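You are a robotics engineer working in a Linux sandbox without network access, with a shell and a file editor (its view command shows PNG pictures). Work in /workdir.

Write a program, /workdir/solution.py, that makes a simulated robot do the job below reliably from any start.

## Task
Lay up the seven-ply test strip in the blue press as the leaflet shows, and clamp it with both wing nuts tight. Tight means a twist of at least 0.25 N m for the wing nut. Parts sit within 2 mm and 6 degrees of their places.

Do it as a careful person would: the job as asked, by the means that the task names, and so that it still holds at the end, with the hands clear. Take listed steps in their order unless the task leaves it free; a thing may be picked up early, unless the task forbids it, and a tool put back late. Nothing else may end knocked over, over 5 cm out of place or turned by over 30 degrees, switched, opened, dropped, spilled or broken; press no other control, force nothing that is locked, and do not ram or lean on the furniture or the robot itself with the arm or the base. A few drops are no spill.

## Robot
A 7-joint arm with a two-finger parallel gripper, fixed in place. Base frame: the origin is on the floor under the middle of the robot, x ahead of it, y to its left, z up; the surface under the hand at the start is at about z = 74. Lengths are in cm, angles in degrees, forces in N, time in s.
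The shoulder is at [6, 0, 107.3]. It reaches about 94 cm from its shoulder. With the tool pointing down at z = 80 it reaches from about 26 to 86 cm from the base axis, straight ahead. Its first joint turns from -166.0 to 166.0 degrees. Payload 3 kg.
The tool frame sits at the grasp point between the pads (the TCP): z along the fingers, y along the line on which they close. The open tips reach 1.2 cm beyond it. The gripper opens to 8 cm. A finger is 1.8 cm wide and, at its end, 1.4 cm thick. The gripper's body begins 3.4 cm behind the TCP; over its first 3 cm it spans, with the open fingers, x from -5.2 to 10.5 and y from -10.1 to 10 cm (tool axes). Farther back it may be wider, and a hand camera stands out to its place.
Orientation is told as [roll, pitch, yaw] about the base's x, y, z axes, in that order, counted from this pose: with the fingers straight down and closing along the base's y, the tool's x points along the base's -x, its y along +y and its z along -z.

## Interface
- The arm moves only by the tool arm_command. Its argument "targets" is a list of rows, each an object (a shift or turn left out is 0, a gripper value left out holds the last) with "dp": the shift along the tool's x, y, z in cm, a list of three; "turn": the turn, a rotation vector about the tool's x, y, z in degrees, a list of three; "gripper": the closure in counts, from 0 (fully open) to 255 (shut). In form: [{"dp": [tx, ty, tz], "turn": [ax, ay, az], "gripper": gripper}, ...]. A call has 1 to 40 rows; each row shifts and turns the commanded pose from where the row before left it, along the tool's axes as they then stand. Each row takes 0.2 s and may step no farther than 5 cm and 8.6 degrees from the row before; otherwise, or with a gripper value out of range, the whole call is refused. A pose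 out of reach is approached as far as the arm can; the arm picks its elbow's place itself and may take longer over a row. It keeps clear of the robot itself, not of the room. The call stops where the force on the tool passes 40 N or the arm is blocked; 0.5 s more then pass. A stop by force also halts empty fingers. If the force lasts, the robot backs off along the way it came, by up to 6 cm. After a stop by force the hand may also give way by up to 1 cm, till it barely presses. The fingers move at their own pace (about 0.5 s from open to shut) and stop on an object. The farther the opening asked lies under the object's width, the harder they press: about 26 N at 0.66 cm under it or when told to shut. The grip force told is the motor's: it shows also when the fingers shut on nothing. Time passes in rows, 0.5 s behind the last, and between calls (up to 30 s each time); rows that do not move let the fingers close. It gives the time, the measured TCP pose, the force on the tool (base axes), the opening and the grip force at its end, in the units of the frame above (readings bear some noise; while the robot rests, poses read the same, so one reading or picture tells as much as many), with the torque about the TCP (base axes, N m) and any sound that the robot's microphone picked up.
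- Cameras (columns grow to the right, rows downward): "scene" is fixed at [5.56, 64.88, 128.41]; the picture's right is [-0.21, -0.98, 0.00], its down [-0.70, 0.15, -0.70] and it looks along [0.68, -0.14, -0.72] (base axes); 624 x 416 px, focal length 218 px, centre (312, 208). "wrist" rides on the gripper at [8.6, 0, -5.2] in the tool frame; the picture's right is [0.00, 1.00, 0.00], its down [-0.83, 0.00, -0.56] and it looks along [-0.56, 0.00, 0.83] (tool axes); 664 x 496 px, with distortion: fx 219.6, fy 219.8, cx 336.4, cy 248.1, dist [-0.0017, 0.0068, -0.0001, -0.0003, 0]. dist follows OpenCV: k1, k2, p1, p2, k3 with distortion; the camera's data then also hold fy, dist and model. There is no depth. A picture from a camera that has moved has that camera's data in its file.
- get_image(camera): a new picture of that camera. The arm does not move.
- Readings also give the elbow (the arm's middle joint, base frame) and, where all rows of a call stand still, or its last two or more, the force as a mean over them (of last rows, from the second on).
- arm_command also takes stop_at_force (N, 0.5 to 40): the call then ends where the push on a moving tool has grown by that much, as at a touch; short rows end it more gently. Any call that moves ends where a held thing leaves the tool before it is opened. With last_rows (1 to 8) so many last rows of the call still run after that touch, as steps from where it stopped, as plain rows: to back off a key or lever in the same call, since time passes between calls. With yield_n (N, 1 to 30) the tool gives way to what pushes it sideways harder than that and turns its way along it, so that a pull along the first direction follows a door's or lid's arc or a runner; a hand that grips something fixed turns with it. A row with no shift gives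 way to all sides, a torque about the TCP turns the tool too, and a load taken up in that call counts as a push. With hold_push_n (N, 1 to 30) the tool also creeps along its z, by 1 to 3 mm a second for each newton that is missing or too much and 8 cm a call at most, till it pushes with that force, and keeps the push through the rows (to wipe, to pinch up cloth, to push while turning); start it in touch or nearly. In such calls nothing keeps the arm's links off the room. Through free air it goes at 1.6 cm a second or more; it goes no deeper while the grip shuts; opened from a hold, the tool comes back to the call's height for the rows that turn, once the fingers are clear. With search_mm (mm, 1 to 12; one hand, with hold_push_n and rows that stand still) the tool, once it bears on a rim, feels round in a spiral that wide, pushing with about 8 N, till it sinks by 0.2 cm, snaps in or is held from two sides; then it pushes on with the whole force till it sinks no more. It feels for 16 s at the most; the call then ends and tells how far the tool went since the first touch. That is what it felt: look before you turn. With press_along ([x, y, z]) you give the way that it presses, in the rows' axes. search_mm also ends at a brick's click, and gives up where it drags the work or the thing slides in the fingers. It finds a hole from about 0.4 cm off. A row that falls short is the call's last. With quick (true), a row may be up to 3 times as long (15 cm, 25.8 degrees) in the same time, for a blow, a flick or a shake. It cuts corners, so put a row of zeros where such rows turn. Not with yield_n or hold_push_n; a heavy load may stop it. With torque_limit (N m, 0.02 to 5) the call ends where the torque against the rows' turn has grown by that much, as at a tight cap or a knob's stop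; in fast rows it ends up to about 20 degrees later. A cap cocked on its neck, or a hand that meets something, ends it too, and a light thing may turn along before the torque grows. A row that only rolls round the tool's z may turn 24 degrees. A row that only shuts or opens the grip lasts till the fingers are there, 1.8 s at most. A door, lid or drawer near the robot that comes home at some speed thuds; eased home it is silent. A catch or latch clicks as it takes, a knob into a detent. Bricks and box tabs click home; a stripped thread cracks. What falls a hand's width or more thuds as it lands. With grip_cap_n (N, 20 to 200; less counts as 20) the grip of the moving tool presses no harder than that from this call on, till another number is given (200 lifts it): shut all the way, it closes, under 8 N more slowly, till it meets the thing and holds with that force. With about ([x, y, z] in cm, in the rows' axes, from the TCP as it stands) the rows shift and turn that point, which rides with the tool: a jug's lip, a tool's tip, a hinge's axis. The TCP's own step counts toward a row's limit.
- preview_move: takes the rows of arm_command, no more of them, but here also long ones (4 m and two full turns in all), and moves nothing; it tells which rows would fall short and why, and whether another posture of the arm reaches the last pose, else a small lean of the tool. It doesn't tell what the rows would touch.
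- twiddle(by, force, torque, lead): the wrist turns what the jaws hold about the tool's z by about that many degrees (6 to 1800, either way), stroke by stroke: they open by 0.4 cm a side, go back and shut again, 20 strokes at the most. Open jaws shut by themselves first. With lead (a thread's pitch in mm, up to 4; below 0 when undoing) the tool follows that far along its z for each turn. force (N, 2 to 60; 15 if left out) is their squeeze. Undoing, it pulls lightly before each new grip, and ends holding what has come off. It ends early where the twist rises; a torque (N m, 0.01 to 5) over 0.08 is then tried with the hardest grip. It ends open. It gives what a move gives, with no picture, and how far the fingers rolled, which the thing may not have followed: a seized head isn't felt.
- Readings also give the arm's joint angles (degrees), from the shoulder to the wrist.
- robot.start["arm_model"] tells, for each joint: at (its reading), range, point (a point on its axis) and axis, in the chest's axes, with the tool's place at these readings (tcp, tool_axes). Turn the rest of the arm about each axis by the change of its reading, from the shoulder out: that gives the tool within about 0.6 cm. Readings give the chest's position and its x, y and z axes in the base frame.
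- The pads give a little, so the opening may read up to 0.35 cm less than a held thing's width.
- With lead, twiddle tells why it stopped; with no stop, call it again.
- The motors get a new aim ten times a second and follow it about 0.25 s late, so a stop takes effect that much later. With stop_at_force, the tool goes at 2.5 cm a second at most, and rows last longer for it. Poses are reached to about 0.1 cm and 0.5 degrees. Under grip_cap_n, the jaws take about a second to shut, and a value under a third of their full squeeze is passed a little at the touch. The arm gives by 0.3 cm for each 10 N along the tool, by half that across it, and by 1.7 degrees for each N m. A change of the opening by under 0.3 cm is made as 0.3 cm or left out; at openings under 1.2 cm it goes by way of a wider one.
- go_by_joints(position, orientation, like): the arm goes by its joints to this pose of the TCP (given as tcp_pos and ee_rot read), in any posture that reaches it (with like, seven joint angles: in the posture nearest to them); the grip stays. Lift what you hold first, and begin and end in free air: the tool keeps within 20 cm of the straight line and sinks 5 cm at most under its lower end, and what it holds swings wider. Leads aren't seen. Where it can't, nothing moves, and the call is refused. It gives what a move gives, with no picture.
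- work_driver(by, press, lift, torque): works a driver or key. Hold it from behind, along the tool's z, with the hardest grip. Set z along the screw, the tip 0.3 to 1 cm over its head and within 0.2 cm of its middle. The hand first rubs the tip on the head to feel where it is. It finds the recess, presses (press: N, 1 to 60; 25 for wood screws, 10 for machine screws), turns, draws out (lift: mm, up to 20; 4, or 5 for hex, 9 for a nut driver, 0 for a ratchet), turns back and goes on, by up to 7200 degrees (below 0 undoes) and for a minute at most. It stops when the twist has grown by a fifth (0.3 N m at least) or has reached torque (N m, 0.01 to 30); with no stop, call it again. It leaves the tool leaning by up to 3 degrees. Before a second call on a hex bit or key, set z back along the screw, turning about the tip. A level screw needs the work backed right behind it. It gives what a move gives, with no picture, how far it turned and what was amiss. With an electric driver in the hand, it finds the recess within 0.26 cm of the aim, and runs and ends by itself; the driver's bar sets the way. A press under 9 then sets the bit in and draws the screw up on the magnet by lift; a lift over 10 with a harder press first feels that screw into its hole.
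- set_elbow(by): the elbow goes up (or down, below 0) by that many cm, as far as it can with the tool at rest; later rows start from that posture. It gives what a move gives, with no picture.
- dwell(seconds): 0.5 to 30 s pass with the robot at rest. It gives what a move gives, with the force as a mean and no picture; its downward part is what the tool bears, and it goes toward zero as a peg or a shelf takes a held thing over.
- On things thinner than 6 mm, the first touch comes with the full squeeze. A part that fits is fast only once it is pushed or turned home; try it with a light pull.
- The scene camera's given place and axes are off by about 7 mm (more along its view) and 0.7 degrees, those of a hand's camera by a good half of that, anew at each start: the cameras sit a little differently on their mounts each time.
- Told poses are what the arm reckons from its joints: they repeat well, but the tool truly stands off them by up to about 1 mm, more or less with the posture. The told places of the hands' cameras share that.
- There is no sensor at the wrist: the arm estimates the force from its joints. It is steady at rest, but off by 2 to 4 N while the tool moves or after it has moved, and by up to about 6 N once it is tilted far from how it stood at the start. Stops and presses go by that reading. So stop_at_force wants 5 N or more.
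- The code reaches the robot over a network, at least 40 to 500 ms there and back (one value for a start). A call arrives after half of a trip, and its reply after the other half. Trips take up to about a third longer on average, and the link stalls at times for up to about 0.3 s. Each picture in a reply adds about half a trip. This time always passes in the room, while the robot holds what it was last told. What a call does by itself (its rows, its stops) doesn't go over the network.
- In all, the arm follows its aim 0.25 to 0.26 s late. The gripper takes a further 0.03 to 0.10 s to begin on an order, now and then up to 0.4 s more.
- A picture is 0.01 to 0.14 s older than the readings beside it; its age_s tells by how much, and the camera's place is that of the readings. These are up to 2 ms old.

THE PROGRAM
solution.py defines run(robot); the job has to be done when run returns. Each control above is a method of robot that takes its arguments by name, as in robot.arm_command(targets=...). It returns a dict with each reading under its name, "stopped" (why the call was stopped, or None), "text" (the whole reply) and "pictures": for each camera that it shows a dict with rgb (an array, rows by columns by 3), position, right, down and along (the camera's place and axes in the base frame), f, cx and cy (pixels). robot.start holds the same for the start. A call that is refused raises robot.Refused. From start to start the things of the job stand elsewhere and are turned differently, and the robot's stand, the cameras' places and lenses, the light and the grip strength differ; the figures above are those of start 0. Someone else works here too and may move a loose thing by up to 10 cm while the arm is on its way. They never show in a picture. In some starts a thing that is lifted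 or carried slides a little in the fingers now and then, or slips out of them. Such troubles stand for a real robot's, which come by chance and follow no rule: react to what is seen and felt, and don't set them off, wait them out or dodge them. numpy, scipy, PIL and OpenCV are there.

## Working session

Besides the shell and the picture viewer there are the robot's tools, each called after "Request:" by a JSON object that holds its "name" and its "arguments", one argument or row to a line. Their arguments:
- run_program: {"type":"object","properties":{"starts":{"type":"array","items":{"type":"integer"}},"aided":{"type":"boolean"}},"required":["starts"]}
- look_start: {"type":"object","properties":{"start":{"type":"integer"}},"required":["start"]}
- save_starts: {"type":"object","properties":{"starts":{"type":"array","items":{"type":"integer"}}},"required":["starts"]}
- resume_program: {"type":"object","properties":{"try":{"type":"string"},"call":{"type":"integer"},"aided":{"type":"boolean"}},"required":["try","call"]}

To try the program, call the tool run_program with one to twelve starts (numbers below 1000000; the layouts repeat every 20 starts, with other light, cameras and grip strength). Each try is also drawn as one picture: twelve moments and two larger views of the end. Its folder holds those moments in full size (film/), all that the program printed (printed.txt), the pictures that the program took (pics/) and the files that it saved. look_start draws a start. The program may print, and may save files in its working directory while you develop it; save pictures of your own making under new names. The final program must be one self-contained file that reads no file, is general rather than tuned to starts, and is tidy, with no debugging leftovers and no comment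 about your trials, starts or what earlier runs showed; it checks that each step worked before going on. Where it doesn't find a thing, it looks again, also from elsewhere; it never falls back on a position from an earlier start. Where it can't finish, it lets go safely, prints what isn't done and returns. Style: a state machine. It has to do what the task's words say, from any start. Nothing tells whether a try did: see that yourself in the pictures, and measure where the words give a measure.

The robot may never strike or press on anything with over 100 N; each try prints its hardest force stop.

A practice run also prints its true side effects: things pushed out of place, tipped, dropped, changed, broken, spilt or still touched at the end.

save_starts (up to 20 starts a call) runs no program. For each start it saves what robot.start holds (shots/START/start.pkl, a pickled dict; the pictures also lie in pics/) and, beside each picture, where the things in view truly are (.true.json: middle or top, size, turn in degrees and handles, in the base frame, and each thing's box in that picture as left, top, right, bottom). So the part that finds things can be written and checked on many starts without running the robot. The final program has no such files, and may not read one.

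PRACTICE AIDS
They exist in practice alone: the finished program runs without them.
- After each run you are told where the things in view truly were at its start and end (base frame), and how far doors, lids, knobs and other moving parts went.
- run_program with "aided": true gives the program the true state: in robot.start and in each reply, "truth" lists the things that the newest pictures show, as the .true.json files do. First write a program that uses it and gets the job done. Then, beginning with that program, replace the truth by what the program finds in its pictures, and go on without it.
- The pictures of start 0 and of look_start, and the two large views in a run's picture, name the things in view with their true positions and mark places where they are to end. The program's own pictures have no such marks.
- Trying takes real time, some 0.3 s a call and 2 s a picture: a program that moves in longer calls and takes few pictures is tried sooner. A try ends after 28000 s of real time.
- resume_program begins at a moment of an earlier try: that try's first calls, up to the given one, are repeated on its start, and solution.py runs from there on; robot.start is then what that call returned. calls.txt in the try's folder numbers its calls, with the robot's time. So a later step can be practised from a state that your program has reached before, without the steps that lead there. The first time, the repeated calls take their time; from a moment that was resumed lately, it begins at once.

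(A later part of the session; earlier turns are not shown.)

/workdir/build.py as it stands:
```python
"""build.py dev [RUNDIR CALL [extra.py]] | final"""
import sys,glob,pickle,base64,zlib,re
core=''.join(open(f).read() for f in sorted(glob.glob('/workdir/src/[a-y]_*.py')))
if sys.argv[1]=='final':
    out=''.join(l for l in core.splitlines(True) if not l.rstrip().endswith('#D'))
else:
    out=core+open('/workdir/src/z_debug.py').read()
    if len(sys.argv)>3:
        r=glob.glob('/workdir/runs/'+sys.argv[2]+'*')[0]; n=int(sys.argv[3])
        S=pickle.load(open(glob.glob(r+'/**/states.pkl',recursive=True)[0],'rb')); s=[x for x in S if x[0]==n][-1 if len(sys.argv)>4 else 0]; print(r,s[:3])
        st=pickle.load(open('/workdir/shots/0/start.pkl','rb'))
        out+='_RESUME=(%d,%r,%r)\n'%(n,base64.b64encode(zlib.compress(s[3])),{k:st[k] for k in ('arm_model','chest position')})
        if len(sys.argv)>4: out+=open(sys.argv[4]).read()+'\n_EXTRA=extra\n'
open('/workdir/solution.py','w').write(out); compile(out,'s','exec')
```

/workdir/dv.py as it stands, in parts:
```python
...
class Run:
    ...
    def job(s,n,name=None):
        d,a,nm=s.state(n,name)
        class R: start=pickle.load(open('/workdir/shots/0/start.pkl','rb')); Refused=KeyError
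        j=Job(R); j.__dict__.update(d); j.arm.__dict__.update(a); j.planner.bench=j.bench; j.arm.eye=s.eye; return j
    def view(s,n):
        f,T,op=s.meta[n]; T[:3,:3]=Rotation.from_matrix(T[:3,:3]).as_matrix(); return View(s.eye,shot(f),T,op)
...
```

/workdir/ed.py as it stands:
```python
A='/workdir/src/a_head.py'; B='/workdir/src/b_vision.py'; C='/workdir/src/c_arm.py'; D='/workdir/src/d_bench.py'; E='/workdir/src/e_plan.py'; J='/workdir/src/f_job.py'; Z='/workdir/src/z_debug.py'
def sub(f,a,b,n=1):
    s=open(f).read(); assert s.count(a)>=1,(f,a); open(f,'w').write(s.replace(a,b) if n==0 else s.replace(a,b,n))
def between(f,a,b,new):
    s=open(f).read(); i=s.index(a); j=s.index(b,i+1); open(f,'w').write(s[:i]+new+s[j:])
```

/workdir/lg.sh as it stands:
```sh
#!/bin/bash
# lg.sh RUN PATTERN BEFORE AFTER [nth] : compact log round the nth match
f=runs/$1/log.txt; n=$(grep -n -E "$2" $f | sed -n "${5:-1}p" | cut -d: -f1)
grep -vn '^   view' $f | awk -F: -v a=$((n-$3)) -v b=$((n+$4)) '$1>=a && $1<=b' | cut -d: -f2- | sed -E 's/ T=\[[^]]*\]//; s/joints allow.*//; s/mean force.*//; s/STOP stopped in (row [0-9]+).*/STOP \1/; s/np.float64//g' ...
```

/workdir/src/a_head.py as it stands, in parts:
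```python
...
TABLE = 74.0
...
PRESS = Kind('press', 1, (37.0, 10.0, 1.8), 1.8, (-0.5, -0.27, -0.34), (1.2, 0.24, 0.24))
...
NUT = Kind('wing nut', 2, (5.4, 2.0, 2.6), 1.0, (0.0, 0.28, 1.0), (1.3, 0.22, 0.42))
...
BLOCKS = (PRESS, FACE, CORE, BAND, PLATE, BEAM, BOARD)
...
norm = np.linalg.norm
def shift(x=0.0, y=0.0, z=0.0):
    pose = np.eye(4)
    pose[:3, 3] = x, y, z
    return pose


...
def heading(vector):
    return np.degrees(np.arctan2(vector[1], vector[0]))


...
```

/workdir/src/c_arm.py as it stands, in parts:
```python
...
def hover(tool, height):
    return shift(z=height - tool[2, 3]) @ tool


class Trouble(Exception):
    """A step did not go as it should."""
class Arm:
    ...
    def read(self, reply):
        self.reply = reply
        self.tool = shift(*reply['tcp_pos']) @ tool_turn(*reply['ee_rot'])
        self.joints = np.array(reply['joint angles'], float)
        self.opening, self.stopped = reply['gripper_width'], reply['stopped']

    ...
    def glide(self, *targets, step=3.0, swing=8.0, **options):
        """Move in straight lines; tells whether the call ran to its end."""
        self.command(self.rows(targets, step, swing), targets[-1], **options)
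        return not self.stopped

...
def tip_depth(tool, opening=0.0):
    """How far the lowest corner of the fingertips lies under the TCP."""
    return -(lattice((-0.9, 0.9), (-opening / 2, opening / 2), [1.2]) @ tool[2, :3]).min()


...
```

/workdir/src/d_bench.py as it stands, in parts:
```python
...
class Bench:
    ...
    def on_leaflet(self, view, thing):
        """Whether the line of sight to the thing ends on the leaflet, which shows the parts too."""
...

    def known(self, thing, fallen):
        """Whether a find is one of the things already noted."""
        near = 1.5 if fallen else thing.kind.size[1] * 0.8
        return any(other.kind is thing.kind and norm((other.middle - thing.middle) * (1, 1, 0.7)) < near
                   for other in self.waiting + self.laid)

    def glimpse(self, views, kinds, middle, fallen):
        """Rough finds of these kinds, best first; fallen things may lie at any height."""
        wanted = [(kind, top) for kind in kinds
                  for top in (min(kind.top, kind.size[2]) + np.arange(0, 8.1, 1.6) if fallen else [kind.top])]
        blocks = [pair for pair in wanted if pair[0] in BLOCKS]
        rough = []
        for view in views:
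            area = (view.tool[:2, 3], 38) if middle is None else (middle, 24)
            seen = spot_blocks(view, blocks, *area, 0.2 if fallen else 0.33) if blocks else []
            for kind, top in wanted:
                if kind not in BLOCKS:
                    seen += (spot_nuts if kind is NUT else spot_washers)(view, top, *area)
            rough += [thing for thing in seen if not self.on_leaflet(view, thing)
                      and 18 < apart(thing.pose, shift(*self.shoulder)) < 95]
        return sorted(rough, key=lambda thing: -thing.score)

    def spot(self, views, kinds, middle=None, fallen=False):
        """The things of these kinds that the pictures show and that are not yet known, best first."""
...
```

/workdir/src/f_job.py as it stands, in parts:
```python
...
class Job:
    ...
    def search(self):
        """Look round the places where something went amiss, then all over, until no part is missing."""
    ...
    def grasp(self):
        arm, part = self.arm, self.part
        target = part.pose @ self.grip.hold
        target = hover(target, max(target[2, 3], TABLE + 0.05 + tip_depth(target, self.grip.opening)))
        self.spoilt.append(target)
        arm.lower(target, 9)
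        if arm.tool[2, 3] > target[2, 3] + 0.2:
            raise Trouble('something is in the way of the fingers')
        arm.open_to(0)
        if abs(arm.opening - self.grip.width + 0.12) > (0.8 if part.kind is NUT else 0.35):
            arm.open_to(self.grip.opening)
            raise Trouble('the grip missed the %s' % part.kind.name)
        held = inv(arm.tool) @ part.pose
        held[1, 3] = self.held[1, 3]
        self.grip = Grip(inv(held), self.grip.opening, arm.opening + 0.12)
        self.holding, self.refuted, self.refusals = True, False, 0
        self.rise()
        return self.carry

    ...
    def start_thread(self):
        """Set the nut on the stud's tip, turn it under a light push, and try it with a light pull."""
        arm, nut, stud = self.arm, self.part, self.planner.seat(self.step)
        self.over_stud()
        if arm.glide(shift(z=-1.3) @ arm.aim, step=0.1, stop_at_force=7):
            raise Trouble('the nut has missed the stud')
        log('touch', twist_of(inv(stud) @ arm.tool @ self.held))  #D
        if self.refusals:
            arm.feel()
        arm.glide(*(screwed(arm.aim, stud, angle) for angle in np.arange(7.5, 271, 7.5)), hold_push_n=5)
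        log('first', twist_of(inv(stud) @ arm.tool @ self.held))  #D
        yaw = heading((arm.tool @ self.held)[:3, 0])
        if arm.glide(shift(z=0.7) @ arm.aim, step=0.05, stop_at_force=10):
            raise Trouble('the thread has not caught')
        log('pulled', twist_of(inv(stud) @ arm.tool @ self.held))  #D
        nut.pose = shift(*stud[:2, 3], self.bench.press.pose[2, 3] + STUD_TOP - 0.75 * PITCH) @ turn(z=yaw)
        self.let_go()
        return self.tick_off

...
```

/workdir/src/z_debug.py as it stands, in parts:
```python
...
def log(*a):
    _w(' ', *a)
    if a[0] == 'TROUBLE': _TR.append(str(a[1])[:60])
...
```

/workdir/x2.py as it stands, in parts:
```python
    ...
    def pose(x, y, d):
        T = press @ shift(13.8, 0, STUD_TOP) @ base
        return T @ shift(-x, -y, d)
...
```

```bash
cd /workdir && grep -n "TROUBLE\|spot wing\|^  nut\|== search\|== examine\|== start_thread" runs/024_start35/log.txt | tail -50 | cut -c1-170; sed -n 1,400p src/b_vision.py | grep -n "^def \|^class "
```

```text
1026:  nut [22.2  84.78 74.94 88.12 22.01 21.64] tilt 90.10745616184464 [22.76 83.72 74.94] 0.9192814744371126
1059:== examine [18 laid] after call 537 t=897 cpu=120
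1070:  nut [26.6  33.56 73.96  0.98  0.48 79.24] tilt 1.0028827992192366 [26.61 33.55 75.16] 0.8492029868412578
1087:  TROUBLE the move was stopped: stopped in row 4: the held thing left the tool; the commanded pose is now the measured one
1091:== search [18 laid] after call 554 t=922 cpu=122
1102:  spot wing nut 0.25 0.68 [  39.18   53.63   76.76   -9.92 -149.03  -83.81]
1103:  spot wing nut 0.24 0.88 [  37.07   52.02   79.25   -6.59 -142.59  -84.79]
1104:  spot wing nut 0.22 0.95 [  37.07   51.77   79.43    1.03 -124.91  -90.32]
1105:  spot wing nut 0.19 0.95 [  35.83   50.85   80.93    4.1  -120.51  -87.44]
1106:  spot wing nut 0.19 0.82 [26.63 33.46 74.1  -0.43 -0.99 79.02]
1107:  spot wing nut 0.17 0.82 [26.63 33.45 74.11 -0.64 -0.67 78.94]
1108:  spot wing nut 0.17 0.92 [  34.06   49.87   82.8     0.41 -135.32  -87.16]
1109:  spot wing nut 0.15 0.82 [26.65 33.47 74.08  0.35 -2.16 79.36]
1111:== examine [18 laid] after call 561 t=931 cpu=129
1122:  nut [ 35.06  53.67  77.43  36.67   5.53 104.31] tilt 31.992573564051305 [35.62 53.38 78.45] 0.264684691137762
1123:  TROUBLE the nut is not where it was
1127:== search [18 laid] after call 570 t=950 cpu=130
1138:  spot wing nut 0.39 0.24 [35.1  47.72 74.07  9.3  19.12 58.79]
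1139:  spot wing nut 0.39 0.21 [26.5  51.75 76.51 -2.66 16.8  87.03]
1140:  spot wing nut 0.38 0.17 [23.65 52.33 73.1   3.93 14.72 70.09]
1141:  spot wing nut 0.38 0.19 [25.18 52.25 74.87 -0.01 16.69 86.63]
1142:  spot wing nut 0.38 0.24 [29.3  51.37 79.8   2.1  13.92 86.37]
1143:  spot wing nut 0.37 0.26 [34.42 48.08 75.56 10.33 20.35 59.42]
1144:  spot wing nut 0.36 0.66 [32.23 50.45 83.39  3.69  1.46 73.17]
1145:  spot wing nut 0.35 0.26 [33.84 48.56 77.13 12.38 23.55 59.71]
1152:  spot wing nut 0.45 0.96 [32.2  50.42 83.19 75.14 49.68 47.38]
1153:  spot wing nut 0.43 0.97 [31.5  50.84 84.08 76.25 50.26 49.57]
1154:  spot wing nut 0.41 0.20 [30.71 51.21 85.07 74.3  53.67 59.94]
1155:  spot wing nut 0.39 0.75 [31.12 51.04 84.69 80.83 57.59 47.38]
1156:  spot wing nut 0.36 0.83 [31.19 51.02 84.65 82.12 58.7  44.5 ]
1163:  spot wing nut 0.07 0.19 [-22.41  20.52  80.42  28.63 -12.71  58.56]
1164:  spot wing nut 0.07 0.22 [-21.96  21.12  79.16  34.39 -11.79  57.72]
1171:  spot wing nut 0.33 0.71 [ 33.06  29.87  77.76 -28.44  -9.7   48.11]
1172:  spot wing nut 0.23 0.61 [ 37.87  28.71  80.83  59.   -73.13 -61.81]
1173:  spot wing nut 0.23 0.61 [ 37.02  28.27  79.75  -8.14  25.27 108.16]
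1175:== examine [18 laid] after call 589 t=987 cpu=144
1186:  nut [  31.26   29.71   81.22  -87.47 -145.12  -41.36] tilt 152.01437750418617 [31.44 30.24 80.16] 0.12498873691150231
1187:  TROUBLE the nut is not where it was
1191:== search [18 laid] after call 598 t=1001 cpu=145
1202:  spot wing nut 0.39 0.79 [32.3  50.53 83.29  1.94  0.11 73.85]
1203:  spot wing nut 0.37 0.81 [32.27 50.58 83.24  1.85  0.99 74.96]
1204:  spot wing nut 0.31 0.88 [32.3  50.54 83.24  4.01  4.78 79.4 ]
1205:  spot wing nut 0.24 0.82 [26.6  33.47 74.04  1.23  2.01 79.38]
1206:  spot wing nut 0.23 0.81 [32.32 50.44 83.29  0.73  1.35 76.72]
1207:  spot wing nut 0.22 0.82 [26.6  33.47 74.05  1.26  1.74 79.44]
1208:  spot wing nut 0.20 0.81 [26.6  33.47 74.04  1.1   1.88 79.5 ]
1209:  spot wing nut 0.17 0.82 [26.56 33.48 74.    1.71  2.8  79.57]
1211:== examine [18 laid] after call 605 t=1009 cpu=157
1222:  nut [26.57 33.44 74.03  0.97  0.61 78.94] tilt 1.056821043673585 [26.59 33.43 75.23] 0.842594700640233
1247:== start_thread [18 laid] after call 623 t=1047 cpu=160
10:def finger_corners(opening, side):
17:class Eye:
40:class View:
134:def refine(things, views, freedom, reaches=(8, 6, 4, 3, 2, 2), calibrate=False):
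180:def slid(image, x, y):
186:def contrast(one, other):
190:def peaks(scores, least, gap):
196:def spot_blocks(view, wanted, middle, span, least=0.33):
225:def spot_washers(view, top, middle, span):
241:def spot_nuts(view, top, middle, span):
249:def spot_leaflet(views, press):
271:class NutFit:
334:def fit_nut(views, place):
346:def remeasure(thing, views, freedom, reaches=(8, 6, 4, 3, 2, 2)):
355:def fit_held(part, view):
371:def fit_fallen(rough, views):
```

```bash
cd /workdir && sed -n 236,380p src/b_vision.py; sed -n 1070,1092p runs/024_start35/log.txt | grep -v view | cut -c1-200
```

```text
    scores *= sum(contrast(mean, ground) for ground in ring(logs, 1.8)) / len(face)
    scores *= contrast(mean, cv2.blur(logs, (3, 3))) * (1 - sum(contrast(mean, part) for part in face) / len(face))
    return [Thing(WASHER, shift(*places[cell]), scores[cell]) for cell in peaks(scores, 0.15, 25)]


def spot_nuts(view, top, middle, span):
    """Rough places of wing nuts: patches of brass of about their size."""
    logs, seen, places = view.plan(middle, span, 0.25, TABLE + top)
    brass = view.eye.likeness(logs, NUT) * seen
    scores = cv2.GaussianBlur(brass, (0, 0), 6) - cv2.GaussianBlur(brass, (0, 0), 16)
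    return [Thing(NUT, shift(*places[cell]), scores[cell]) for cell in peaks(scores, 0.07, 17)]


def spot_leaflet(views, press):
    """The leaflet on its stand, found by the long step from bench to paper behind the press; else None."""
    half = LEAFLET.size[0] / 2
    foot = np.c_[np.linspace(1 - half, half - 1, 12), np.zeros((12, 2))]
    rise = apply(turn(x=-LEAFLET_SLOPE), (0, -1, 0))
    ends = np.array([(side * (half - 0.6), 0, 0) + rise * up for side in (-1, 1) for up in (2, 5, 8)])
    paper = np.vstack([foot + 0.7 * rise, ends])
    beyond = np.vstack([foot + (0, 0.7, 0), ends + np.sign(ends * (1, 0, 0)) * 1.4])
    places = np.array(list(product(np.arange(-22, 22.1), np.arange(-36, -6, 0.5), [LEAFLET_FOOT - PRESS.top])))
    best = Thing(LEAFLET, None)
    maps = [view.eye.likeness(view.logs, LEAFLET) * view.clear for view in views]
    for angle in range(-24, 25, 2):
        inner, outer = (apply(press.pose, places[:, None] + apply(turn(z=angle), spots)) for spots in (paper, beyond))
        steps = [view.sample(like, view.project(inner)) * view.sample(view.clear - like, view.project(outer))
                 for view, like in zip(views, maps)]
        scores = np.max(steps, 0).mean(1)
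        if scores.max() > best.score:
            stand = press.pose @ shift(*places[scores.argmax()]) @ turn(z=angle) @ turn(x=-LEAFLET_SLOPE)
            best = Thing(LEAFLET, stand @ shift(y=-LEAFLET.size[1] / 2), scores.max())
    return best if best.score > 0.3 else None


class NutFit:
    """Matches the silhouette of a wing nut with the brass seen round a place."""

    def __init__(self, views, place):
        self.solids = solids(NUT)
        self.patches = []
        for view in views:
            radius = 4.3 * view.lens[0] / norm(view.pose[:3, 3] - place)
            grid = np.array(list(product(np.linspace(-radius, radius, 49), repeat=2)))
            pixels = grid[norm(grid, axis=1) < radius] + view.project(place)
            pixels = pixels[view.sample(view.clear, pixels) > 0.99]
            if len(pixels) > 700:
                brass, bleached = self.brass(view, pixels)
                self.patches.append((view, pixels[~bleached], brass[~bleached], max(radius / 24, 1.6)))

    @staticmethod
    def brass(view, pixels):
        """How like brass each pixel is, and where a highlight leaves that open."""
        logs, (_, green, blue) = view.sample(view.logs, pixels), view.sample(view.rgb, pixels).T
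        _, reddish, yellowish = (logs - view.eye.grey).T
        brass = (yellowish - 2.5 * np.maximum(reddish - 0.25, 0) - 0.4 * np.maximum(3.8 - logs[:, 0], 0) - 0.3) / 0.36
        gleam = np.where(green > 185, np.log((green + 1) / (blue + 1)) - view.eye.grey[2], 0)
        return np.clip(brass, gleam > 0.35, 1), (gleam <= 0.35) & ((gleam > 0.1) | (green > 240))

    def centre(self, place):
        """The point near the place at which the lines of sight to the brass meet."""
        stiffness, pull = 0.02 * np.eye(3), 0.02 * place
        for view, pixels, brass, _ in self.patches:
            pixel = (brass ** 2 @ pixels + view.project(place)) / (brass @ brass + 1)
            ray = view.pose[:3, :3] @ np.r_[(pixel - view.lens[2:]) / view.lens[:2], 1]
            across = np.eye(3) - np.outer(ray, ray) / (ray @ ray)
            stiffness, pull = stiffness + across, pull + across @ view.pose[:3, 3]
        return np.linalg.solve(stiffness, pull)

    def drawn(self, pose):
        for view, pixels, brass, blur in self.patches:
            outside = np.inf
            for solid in self.solids:
                hull = cv2.convexHull(view.project(apply(pose, solid)).astype(np.float32))[:, 0]
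                normals = (np.roll(hull, -1, 0) - hull)[:, ::-1] * (1, -1)
                normals /= norm(normals, axis=1, keepdims=True) + 1e-9
                outside = np.minimum(outside, (normals @ pixels.T - (normals * hull).sum(1)[:, None]).max(0))
            yield np.clip(0.5 - outside / (2 * blur), 0, 1), brass

    def misfit(self, pose):
        return np.concatenate([model - brass for model, brass in self.drawn(pose)])

    def improve(self, start, freedom, rounds=8):
        """The nut near the start that fits best; its score is the overlap of model and brass."""
        if not self.patches:
            return Thing(NUT, start)
        pose, stiffness = start, np.asarray(freedom, float) ** -2.0
        nudges = np.array([0.03, 0.03, 0.03, 1.0, 1.0, 1.0])
        for _ in range(rounds):
            misfit = self.misfit(pose)
            slopes = np.stack([self.misfit(pose @ pose_of(nudge)) - misfit for nudge in np.diag(nudges)], 1) / nudges
            step = np.linalg.solve(slopes.T @ slopes + np.diag(stiffness),
                                   -slopes.T @ misfit - stiffness * twist_of(inv(start) @ pose))
            pose = pose @ pose_of(step)
        model, brass = np.hstack(list(self.drawn(pose)))
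        return Thing(NUT, pose, np.minimum(model, brass).sum() / (np.maximum(model, brass).sum() + 1e-6))


def fit_nut(views, place):
    """The pose of a wing nut near the place, which may stand, lie on its hub or lean on its wing tips."""
    fit, rough = NutFit(views, place), []
    if not fit.patches:
        return Thing(NUT, shift(*place))
    for middle, (lying, span) in product((place, fit.centre(place)), ((0, 180), (90, 360), (119, 360))):
        starts = [shift(*middle) @ turn(z=yaw) @ turn(x=lying) @ shift(z=-1.25) for yaw in range(0, span, 20)]
        starts.sort(key=lambda start: norm(fit.misfit(start)))
        rough += [fit.improve(start, (1, 1, 1, 3, 8, 5), 4) for start in starts[:span // 180]]
    return fit.improve(max(rough, key=lambda nut: nut.score).pose, (1, 1, 1, 10, 10, 15))


def remeasure(thing, views, freedom, reaches=(8, 6, 4, 3, 2, 2)):
    """The thing as the pictures show it near its known pose."""
    if thing.kind is NUT:
        return NutFit(views, thing.middle).improve(thing.pose, freedom)
    fitted = copy(thing)
    refine([fitted], views, freedom, reaches)
    return fitted


def fit_held(part, view):
    """The pose of a part in the hand, which may have slid or pivoted between the pads."""
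    if part.kind is NUT:
        slid_only, turned = (remeasure(part, [view], (0.1, 0.1, 0.1) + (angle,) * 3) for angle in (0.01, 5))
        return turned if turned.score > slid_only.score + 0.02 else slid_only
    part.held, part.tint = True, view.tint_of(part)
    held, fits = inv(view.tool) @ part.pose, [remeasure(part, [view], IN_HAND, (4, 3, 2, 2))]
    for x, z, pitch in ((0, 0, 0), (0.7, 0, 0), (-0.7, 0, 0), (0, 0.5, 0), (0, 0, 8), (0, 0, -8), (0, 0, 18), (0, 0, -18)):
        if fits[-1].score > 0.88:
            break
        part.pose = view.tool @ shift(x, 0, z) @ turn(y=pitch) @ held
        fit = remeasure(part, [view], IN_HAND, (14, 10, 6, 4, 3, 2))
        fits += [fit] * (fit.ends or not x)
    return max(fits, key=lambda fit: fit.score + 0.06 * (fit is fits[0]))


def fit_fallen(rough, views):
    """The pose of a part that may lie at any slope."""
    pitch = 12 if rough.kind.size[0] > 10 else 24
    fits = [remeasure(Thing(rough.kind, rough.pose @ turn(*slope, 0)), views, FALLEN, (12, 9, 6, 4, 3, 2))
            for slope in ((0, 0), (28, 0), (-28, 0), (0, pitch), (0, -pitch))]
    return remeasure(max(fits, key=lambda fit: fit.score + fit.weakest), views, FALLEN)


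  nut [26.6  33.56 73.96  0.98  0.48 79.24] tilt 1.0028827992192366 [26.61 33.55 75.16] 0.8492029868412578
== choose [18 laid] after call 544 t=906 cpu=121
  grip wing nut 0.12 (array([ 26.62,  33.54,  75.56,   1.41,  -0.48, 169.24]), 6.699999999999999)
== approach [18 laid] after call 544 t=906 cpu=122
   #545 go_ t=912 p=[26.61, 33.59, 87.56] r=[0.0, -0.9, 169.3] F=[-2.0, 2.2, 0.3] T=[0.04, -0.1, -0.16] w=8.00 g=0  
   #546 arm t=912 p=[26.61, 33.58, 87.56] r=[0.0, -0.9, 169.3] F=[-2.2, 2.2, 0.1] T=[0.05, -0.12, -0.16] w=6.69 g=0  mean force: [-2.14, 2.27, -0.02] | joints allow a turn about the tool's z of: [230.
   #547 pic
  locate [26.55 33.55 73.94  1.15  0.57 79.2 ] 0.8351617868717487 
   #548 arm t=914 p=[26.55, 33.56, 79.06] r=[-0.1, 0.1, 169.2] F=[-1.2, 0.9, 1.1] T=[-0.1, -0.03, -0.13] w=6.69 g=0  joints allow a turn about the tool's z of: [280.0, -150.0]
   #549 pic
  locate [26.51 33.51 73.82  0.5   0.16 79.42] 0.8385496649239594 
== grasp [18 laid] after call 549 t=914 cpu=122
   #550 arm t=917 p=[26.56, 33.46, 75.65] r=[-0.1, 0.1, 169.2] F=[0.7, -0.1, 0.4] T=[0.16, 0.31, -0.18] w=6.69 g=0  joints allow a turn about the tool's z of: [280.0, -150.0]
   #551 arm t=918 p=[26.45, 33.5, 75.6] r=[-0.1, 0.1, 169.2] F=[1.0, 1.5, 0.1] T=[-0.03, 0.24, -0.2] w=5.34 g=28  mean force: [0.88, 0.84, 0.08] | joints allow a turn about the tool's z of: [280.0, -1
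   #552 arm t=919 p=[26.5, 33.44, 82.44] r=[-0.1, 0.3, 169.7] F=[-0.7, 1.5, 0.4] T=[0.1, -0.01, -0.29] w=0.00 g=22 STOP stopped in row 4: the held thing left the tool; the commanded pose is now the me
  TROUBLE the move was stopped: stopped in row 4: the held thing left the tool; the commanded pose is now the measured one
== recover [18 laid] after call 552 t=919 cpu=122
   #553 dwe t=920 p=[26.51, 33.45, 82.44] r=[-0.1, 0.3, 169.7] F=[-0.3, 1.5, 0.3] T=[0.0, 0.12, -0.26] w=0.00 g=21  mean force: [-0.34, 1.73, 0.46]
   #554 arm t=922 p=[26.41, 33.43, 87.57] r=[-0.1, 0.3, 169.7] F=[-0.4, 1.6, 1.1] T=[0.08, 0.04, -0.21] w=0.00 g=21  joints allow a turn about the tool's z of: [230.0, -90.0]
== search [18 laid] after call 554 t=922 cpu=122
   #555 arm t=923 p=[26.42, 33.45, 87.56] r=[-0.1, 0.2, 169.7] F=[-0.4, 1.6, 1.1] T=[0.09, 0.04, -0.22] w=8.00 g=0  mean force: [-0.32, 1.67, 1.13] | joints allow a turn about the tool's z of: [230.0,
```

```bash
cd /workdir && python - <<'E'
import glob,re
out=[]
for f in sorted(glob.glob('runs/02[0-4]_*/log.txt')):
    L=open(f).read().split('\n')
    for i,l in enumerate(L):
        if l.startswith('  first'):
            z=lambda s:float(re.search(r'p=\[.*?, .*?, (.*?)\]',s).group(1))
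            Fz=lambda s:float(re.search(r'F=\[.*?, .*?, (.*?)\]',s).group(1))
            m=re.search(r'row (\d+)',L[i+1])
            out.append('%.2f/%s/%s'%(z(L[i+1])-z(L[i-1]),m.group(1) if m else 'NOSTOP',Fz(L[i+1])))
print(' '.join(out))
E
```

```text
0.00/12/-0.5 0.00/12/-1.3 0.00/11/0.7 0.01/13/-0.8 0.00/11/-0.4 0.00/13/-0.3 0.00/15/-0.4 0.00/12/-0.5 0.00/13/0.8 0.00/9/-0.5 0.00/12/-1.7 0.00/13/2.4 0.00/11/0.9 0.00/11/-0.4 0.00/4/-0.8 0.00/11/0.3 0.00/12/2.9 0.00/14/-0.8 0.00/15/-1.7 0.01/12/-0.5 0.00/12/-0.4 0.00/10/2.5 0.00/11/-0.4 0.00/13/2.0 0.00/11/1.5 0.00/11/1.0 0.00/9/2.2 0.00/15/-0.3 0.00/12/-1.4 0.00/13/2.4 0.00/11/1.2 0.00/14/-3.3 0.00/14/-2.5 0.00/2/0.5 0.01/NOSTOP/-9.0 0.00/8/0.6 0.00/10/0.5 0.01/11/1.7 0.00/8/-0.1 0.00/3/3.2 0.00/11/3.5 0.00/12/3.0 0.00/10/2.5
```

```bash
cd /workdir && grep -c "passed its limit" runs/024_*/log.txt | tr '\n' ' '; echo; W=190 ./lg.sh 024_start37 'passed its limit' 14 8 | grep -v view; grep -h TROUBLE runs/024_*/log.txt | cut -c1-70 | sed 's/[0-9]//g' | sort | uniq -c | sort -rn
```

```text
runs/024_start22/log.txt:0 runs/024_start27/log.txt:0 runs/024_start28/log.txt:0 runs/024_start29/log.txt:0 runs/024_start30/log.txt:0 runs/024_start31/log.txt:0 runs/024_start32/log.txt:4 runs/024_start33/log.txt:0 runs/024_start35/log.txt:0 runs/024_start36/log.txt:0 runs/024_start37/log.txt:1 runs/024_start38/log.txt:0 
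  nut [  28.49  -13.86   74.94   37.5  -102.71 -103.4 ] tilt 89.27613933673382 [ 27.7  -12.96  74.96] 0.8802642367571001
== choose [17 laid] after call 458 t=759 cpu=89
  grip wing nut 9.38 (array([ 27.37, -12.58,  75.59, -36.39,  16.57, 126.9 ]), (6.845717019909615))
== approach [17 laid] after call 458 t=759 cpu=113
   #459 go_ t=788 p=[32.55, -15.66, 87.64] r=[0.1, 32.2, 131.1] F=[-0.3, 0.3, 0.7] w=7.99 g=0  
   #460 arm t=789 p=[32.56, -15.67, 87.64] r=[0.1, 32.1, 131.0] F=[-0.3, 0.2, 0.3] w=6.89 g=0  
  locate [  28.48  -13.8    74.85   37.72 -102.63 -103.3 ] 0.858137729041325 
   #462 arm t=791 p=[27.3, -12.49, 79.01] r=[-0.1, 32.3, 131.0] F=[-0.6, 0.1, 1.4] w=6.89 g=0  
  locate [  28.45  -13.78   74.8    37.71 -102.62 -103.33] 0.8768595590218504 
== grasp [17 laid] after call 463 t=791 cpu=113
   #464 arm t=794 p=[27.31, -12.49, 75.52] r=[0.0, 32.1, 131.0] F=[-0.7, -0.1, 0.5] w=6.89 g=0 STOP row 9
   #465 arm t=795 p=[27.32, -12.49, 75.5] r=[0.0, 32.1, 131.0] F=[-0.7, -0.2, 0.5] w=5.29 g=40  
   #466 arm t=797 p=[32.51, -15.56, 87.64] r=[0.0, 32.1, 130.9] F=[-1.6, -0.6, 0.6] w=5.29 g=39  
== carry [17 laid] after call 466 t=797 cpu=114
  in hand [ 0.   -0.09 -0.02 -0.   -0.    0.  ] 0.89 
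   #468 go_ t=804 p=[34.54, -17.75, 87.6] r=[0.5, -35.3, 28.9] F=[-1.8, 0.8, 0.0] w=5.29 g=40  stops so far: 1, the hardest at 40 N
     17   TROUBLE the crossband  of ply  does not go in
     12   TROUBLE no pressure plate can be taken
     11   TROUBLE no core veneer can be taken
      7   TROUBLE the core veneer of ply  does not go in
      4   TROUBLE the move was stopped: the held thing left the tool; the comm
      4   TROUBLE the face veneer of ply  does not go in
      3   TROUBLE the move was stopped: stopped in row : the held thing left 
      2   TROUBLE the nut is not where it was
      2   TROUBLE the move was stopped: stopped in row : the force on the too
      2   TROUBLE something is in the way of the fingers
      1   TROUBLE the thread has not caught
      1   TROUBLE the pressure plate is not where it was
      1   TROUBLE the grip missed the core veneer
      1   TROUBLE the face veneer of ply  does not lie right
      1   TROUBLE the face veneer is not where it was
      1   TROUBLE the crossband is not where it was
      1   TROUBLE the core veneer is not where it was
```

```bash
cd /workdir && cat > e1.py <<'E'
from ed import *
sub(J,'''        yaw = heading((arm.tool @ self.held)[:3, 0])
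        if arm.glide(shift(z=0.7) @ arm.aim, step=0.05, stop_at_force=10):
            raise Trouble('the thread has not caught')
''','''        yaw, height = heading((arm.tool @ self.held)[:3, 0]), arm.tool[2, 3]
        arm.glide(shift(z=0.7) @ arm.aim, step=0.07, stop_at_force=16)
        if arm.tool[2, 3] > height + 0.2:
            raise Trouble('the thread has not caught')
''')
sub(J,"target = hover(target, max(target[2, 3], TABLE + 0.05 + tip_depth(target, self.grip.opening)))",
"""floor = self.bench.press.pose[2, 3] - PRESS.top + 0.05
        target = hover(target, max(target[2, 3], floor + tip_depth(target, self.grip.opening)))""")
sub(D,'''    def known(self, thing, fallen):''','''    def echo(self, view, thing):
        """Whether the line of sight to a nut or a washer passes through one that is known."""
        sight = thing.pose[:3, 3] - view.pose[:3, 3]
        return any(norm(np.cross(other.middle - view.pose[:3, 3], sight)) < 1.8 * norm(sight)
                   for other in self.waiting + self.laid if other.kind is thing.kind and other.kind not in BLOCKS)

    def known(self, thing, fallen):''')
sub(D,"if not self.on_leaflet(view, thing)\n","if not self.on_leaflet(view, thing) and not self.echo(view, thing)\n")
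E
python e1.py; cat > t6.py <<'E'
from dv import *
import dv
r=Run('024_start35')
for n,vs in ((554,(557,559,561)),(570,(573,575,577))):
    j=r.job(n,'search'); vs=[k for k in r.meta if n<k<=n+7]
    V=[r.view(k) for k in vs]
    print(vs,[t.middle for t in j.bench.spot(V,[NUT],j.leads[0],fallen=True)])
E
python t6.py | cut -c1-200
```

```text
spot wing nut 0.19 0.82 [26.63 33.46 74.1  -0.43 -0.99 79.02]
spot wing nut 0.17 0.82 [26.63 33.45 74.11 -0.64 -0.67 78.94]
spot wing nut 0.15 0.82 [26.65 33.47 74.08  0.35 -2.16 79.36]
spot wing nut 0.15 0.81 [26.63 33.46 74.1  -0.13 -1.23 79.09]
spot wing nut 0.14 0.82 [26.69 33.48 73.98  2.42 -5.3  80.45]
spot wing nut 0.13 0.80 [26.64 33.46 74.07 -0.99  0.01 78.91]
spot wing nut 0.13 0.82 [26.64 33.44 74.08 -1.62 -0.28 78.9 ]
spot wing nut 0.11 0.81 [26.68 33.46 73.98  1.86 -3.86 80.26]
[557, 559, 561] [array([26.61, 33.45, 75.3 ]), array([26.64, 33.38, 75.18]), array([26.62, 33.44, 75.28]), array([26.62, 33.47, 75.28]), array([26.62, 33.45, 75.31]), array([26.61, 33.44, 75.3 ]), arr
spot wing nut 0.13 0.82 [26.57 33.46 74.07  1.74 -0.39 78.09]
spot wing nut 0.13 0.82 [26.55 33.46 74.07  2.49 -0.1  77.99]
spot wing nut 0.13 0.83 [26.53 33.49 74.07  4.08  0.5  77.87]
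spot wing nut 0.12 0.35 [29.63 36.6  78.62 20.41  9.61 84.92]
spot wing nut 0.10 0.82 [26.58 33.4  74.05 -0.05 -0.32 78.78]
spot wing nut 0.10 0.33 [30.87 37.59 80.1  10.89  9.16 88.5 ]
spot wing nut 0.09 0.28 [31.99 38.73 81.76 16.65 12.91 87.13]
spot wing nut 0.08 0.62 [26.58 33.96 74.74 -6.67  8.17 79.53]
[573, 575, 577] [array([26.59, 33.44, 75.27]), array([26.58, 33.4 , 75.25]), array([26.58, 33.42, 75.27]), array([26.58, 33.43, 75.27]), array([26.62, 34.16, 75.93])]
```

```bash
cd /workdir && python build.py dev
```

```text
(no output)
```

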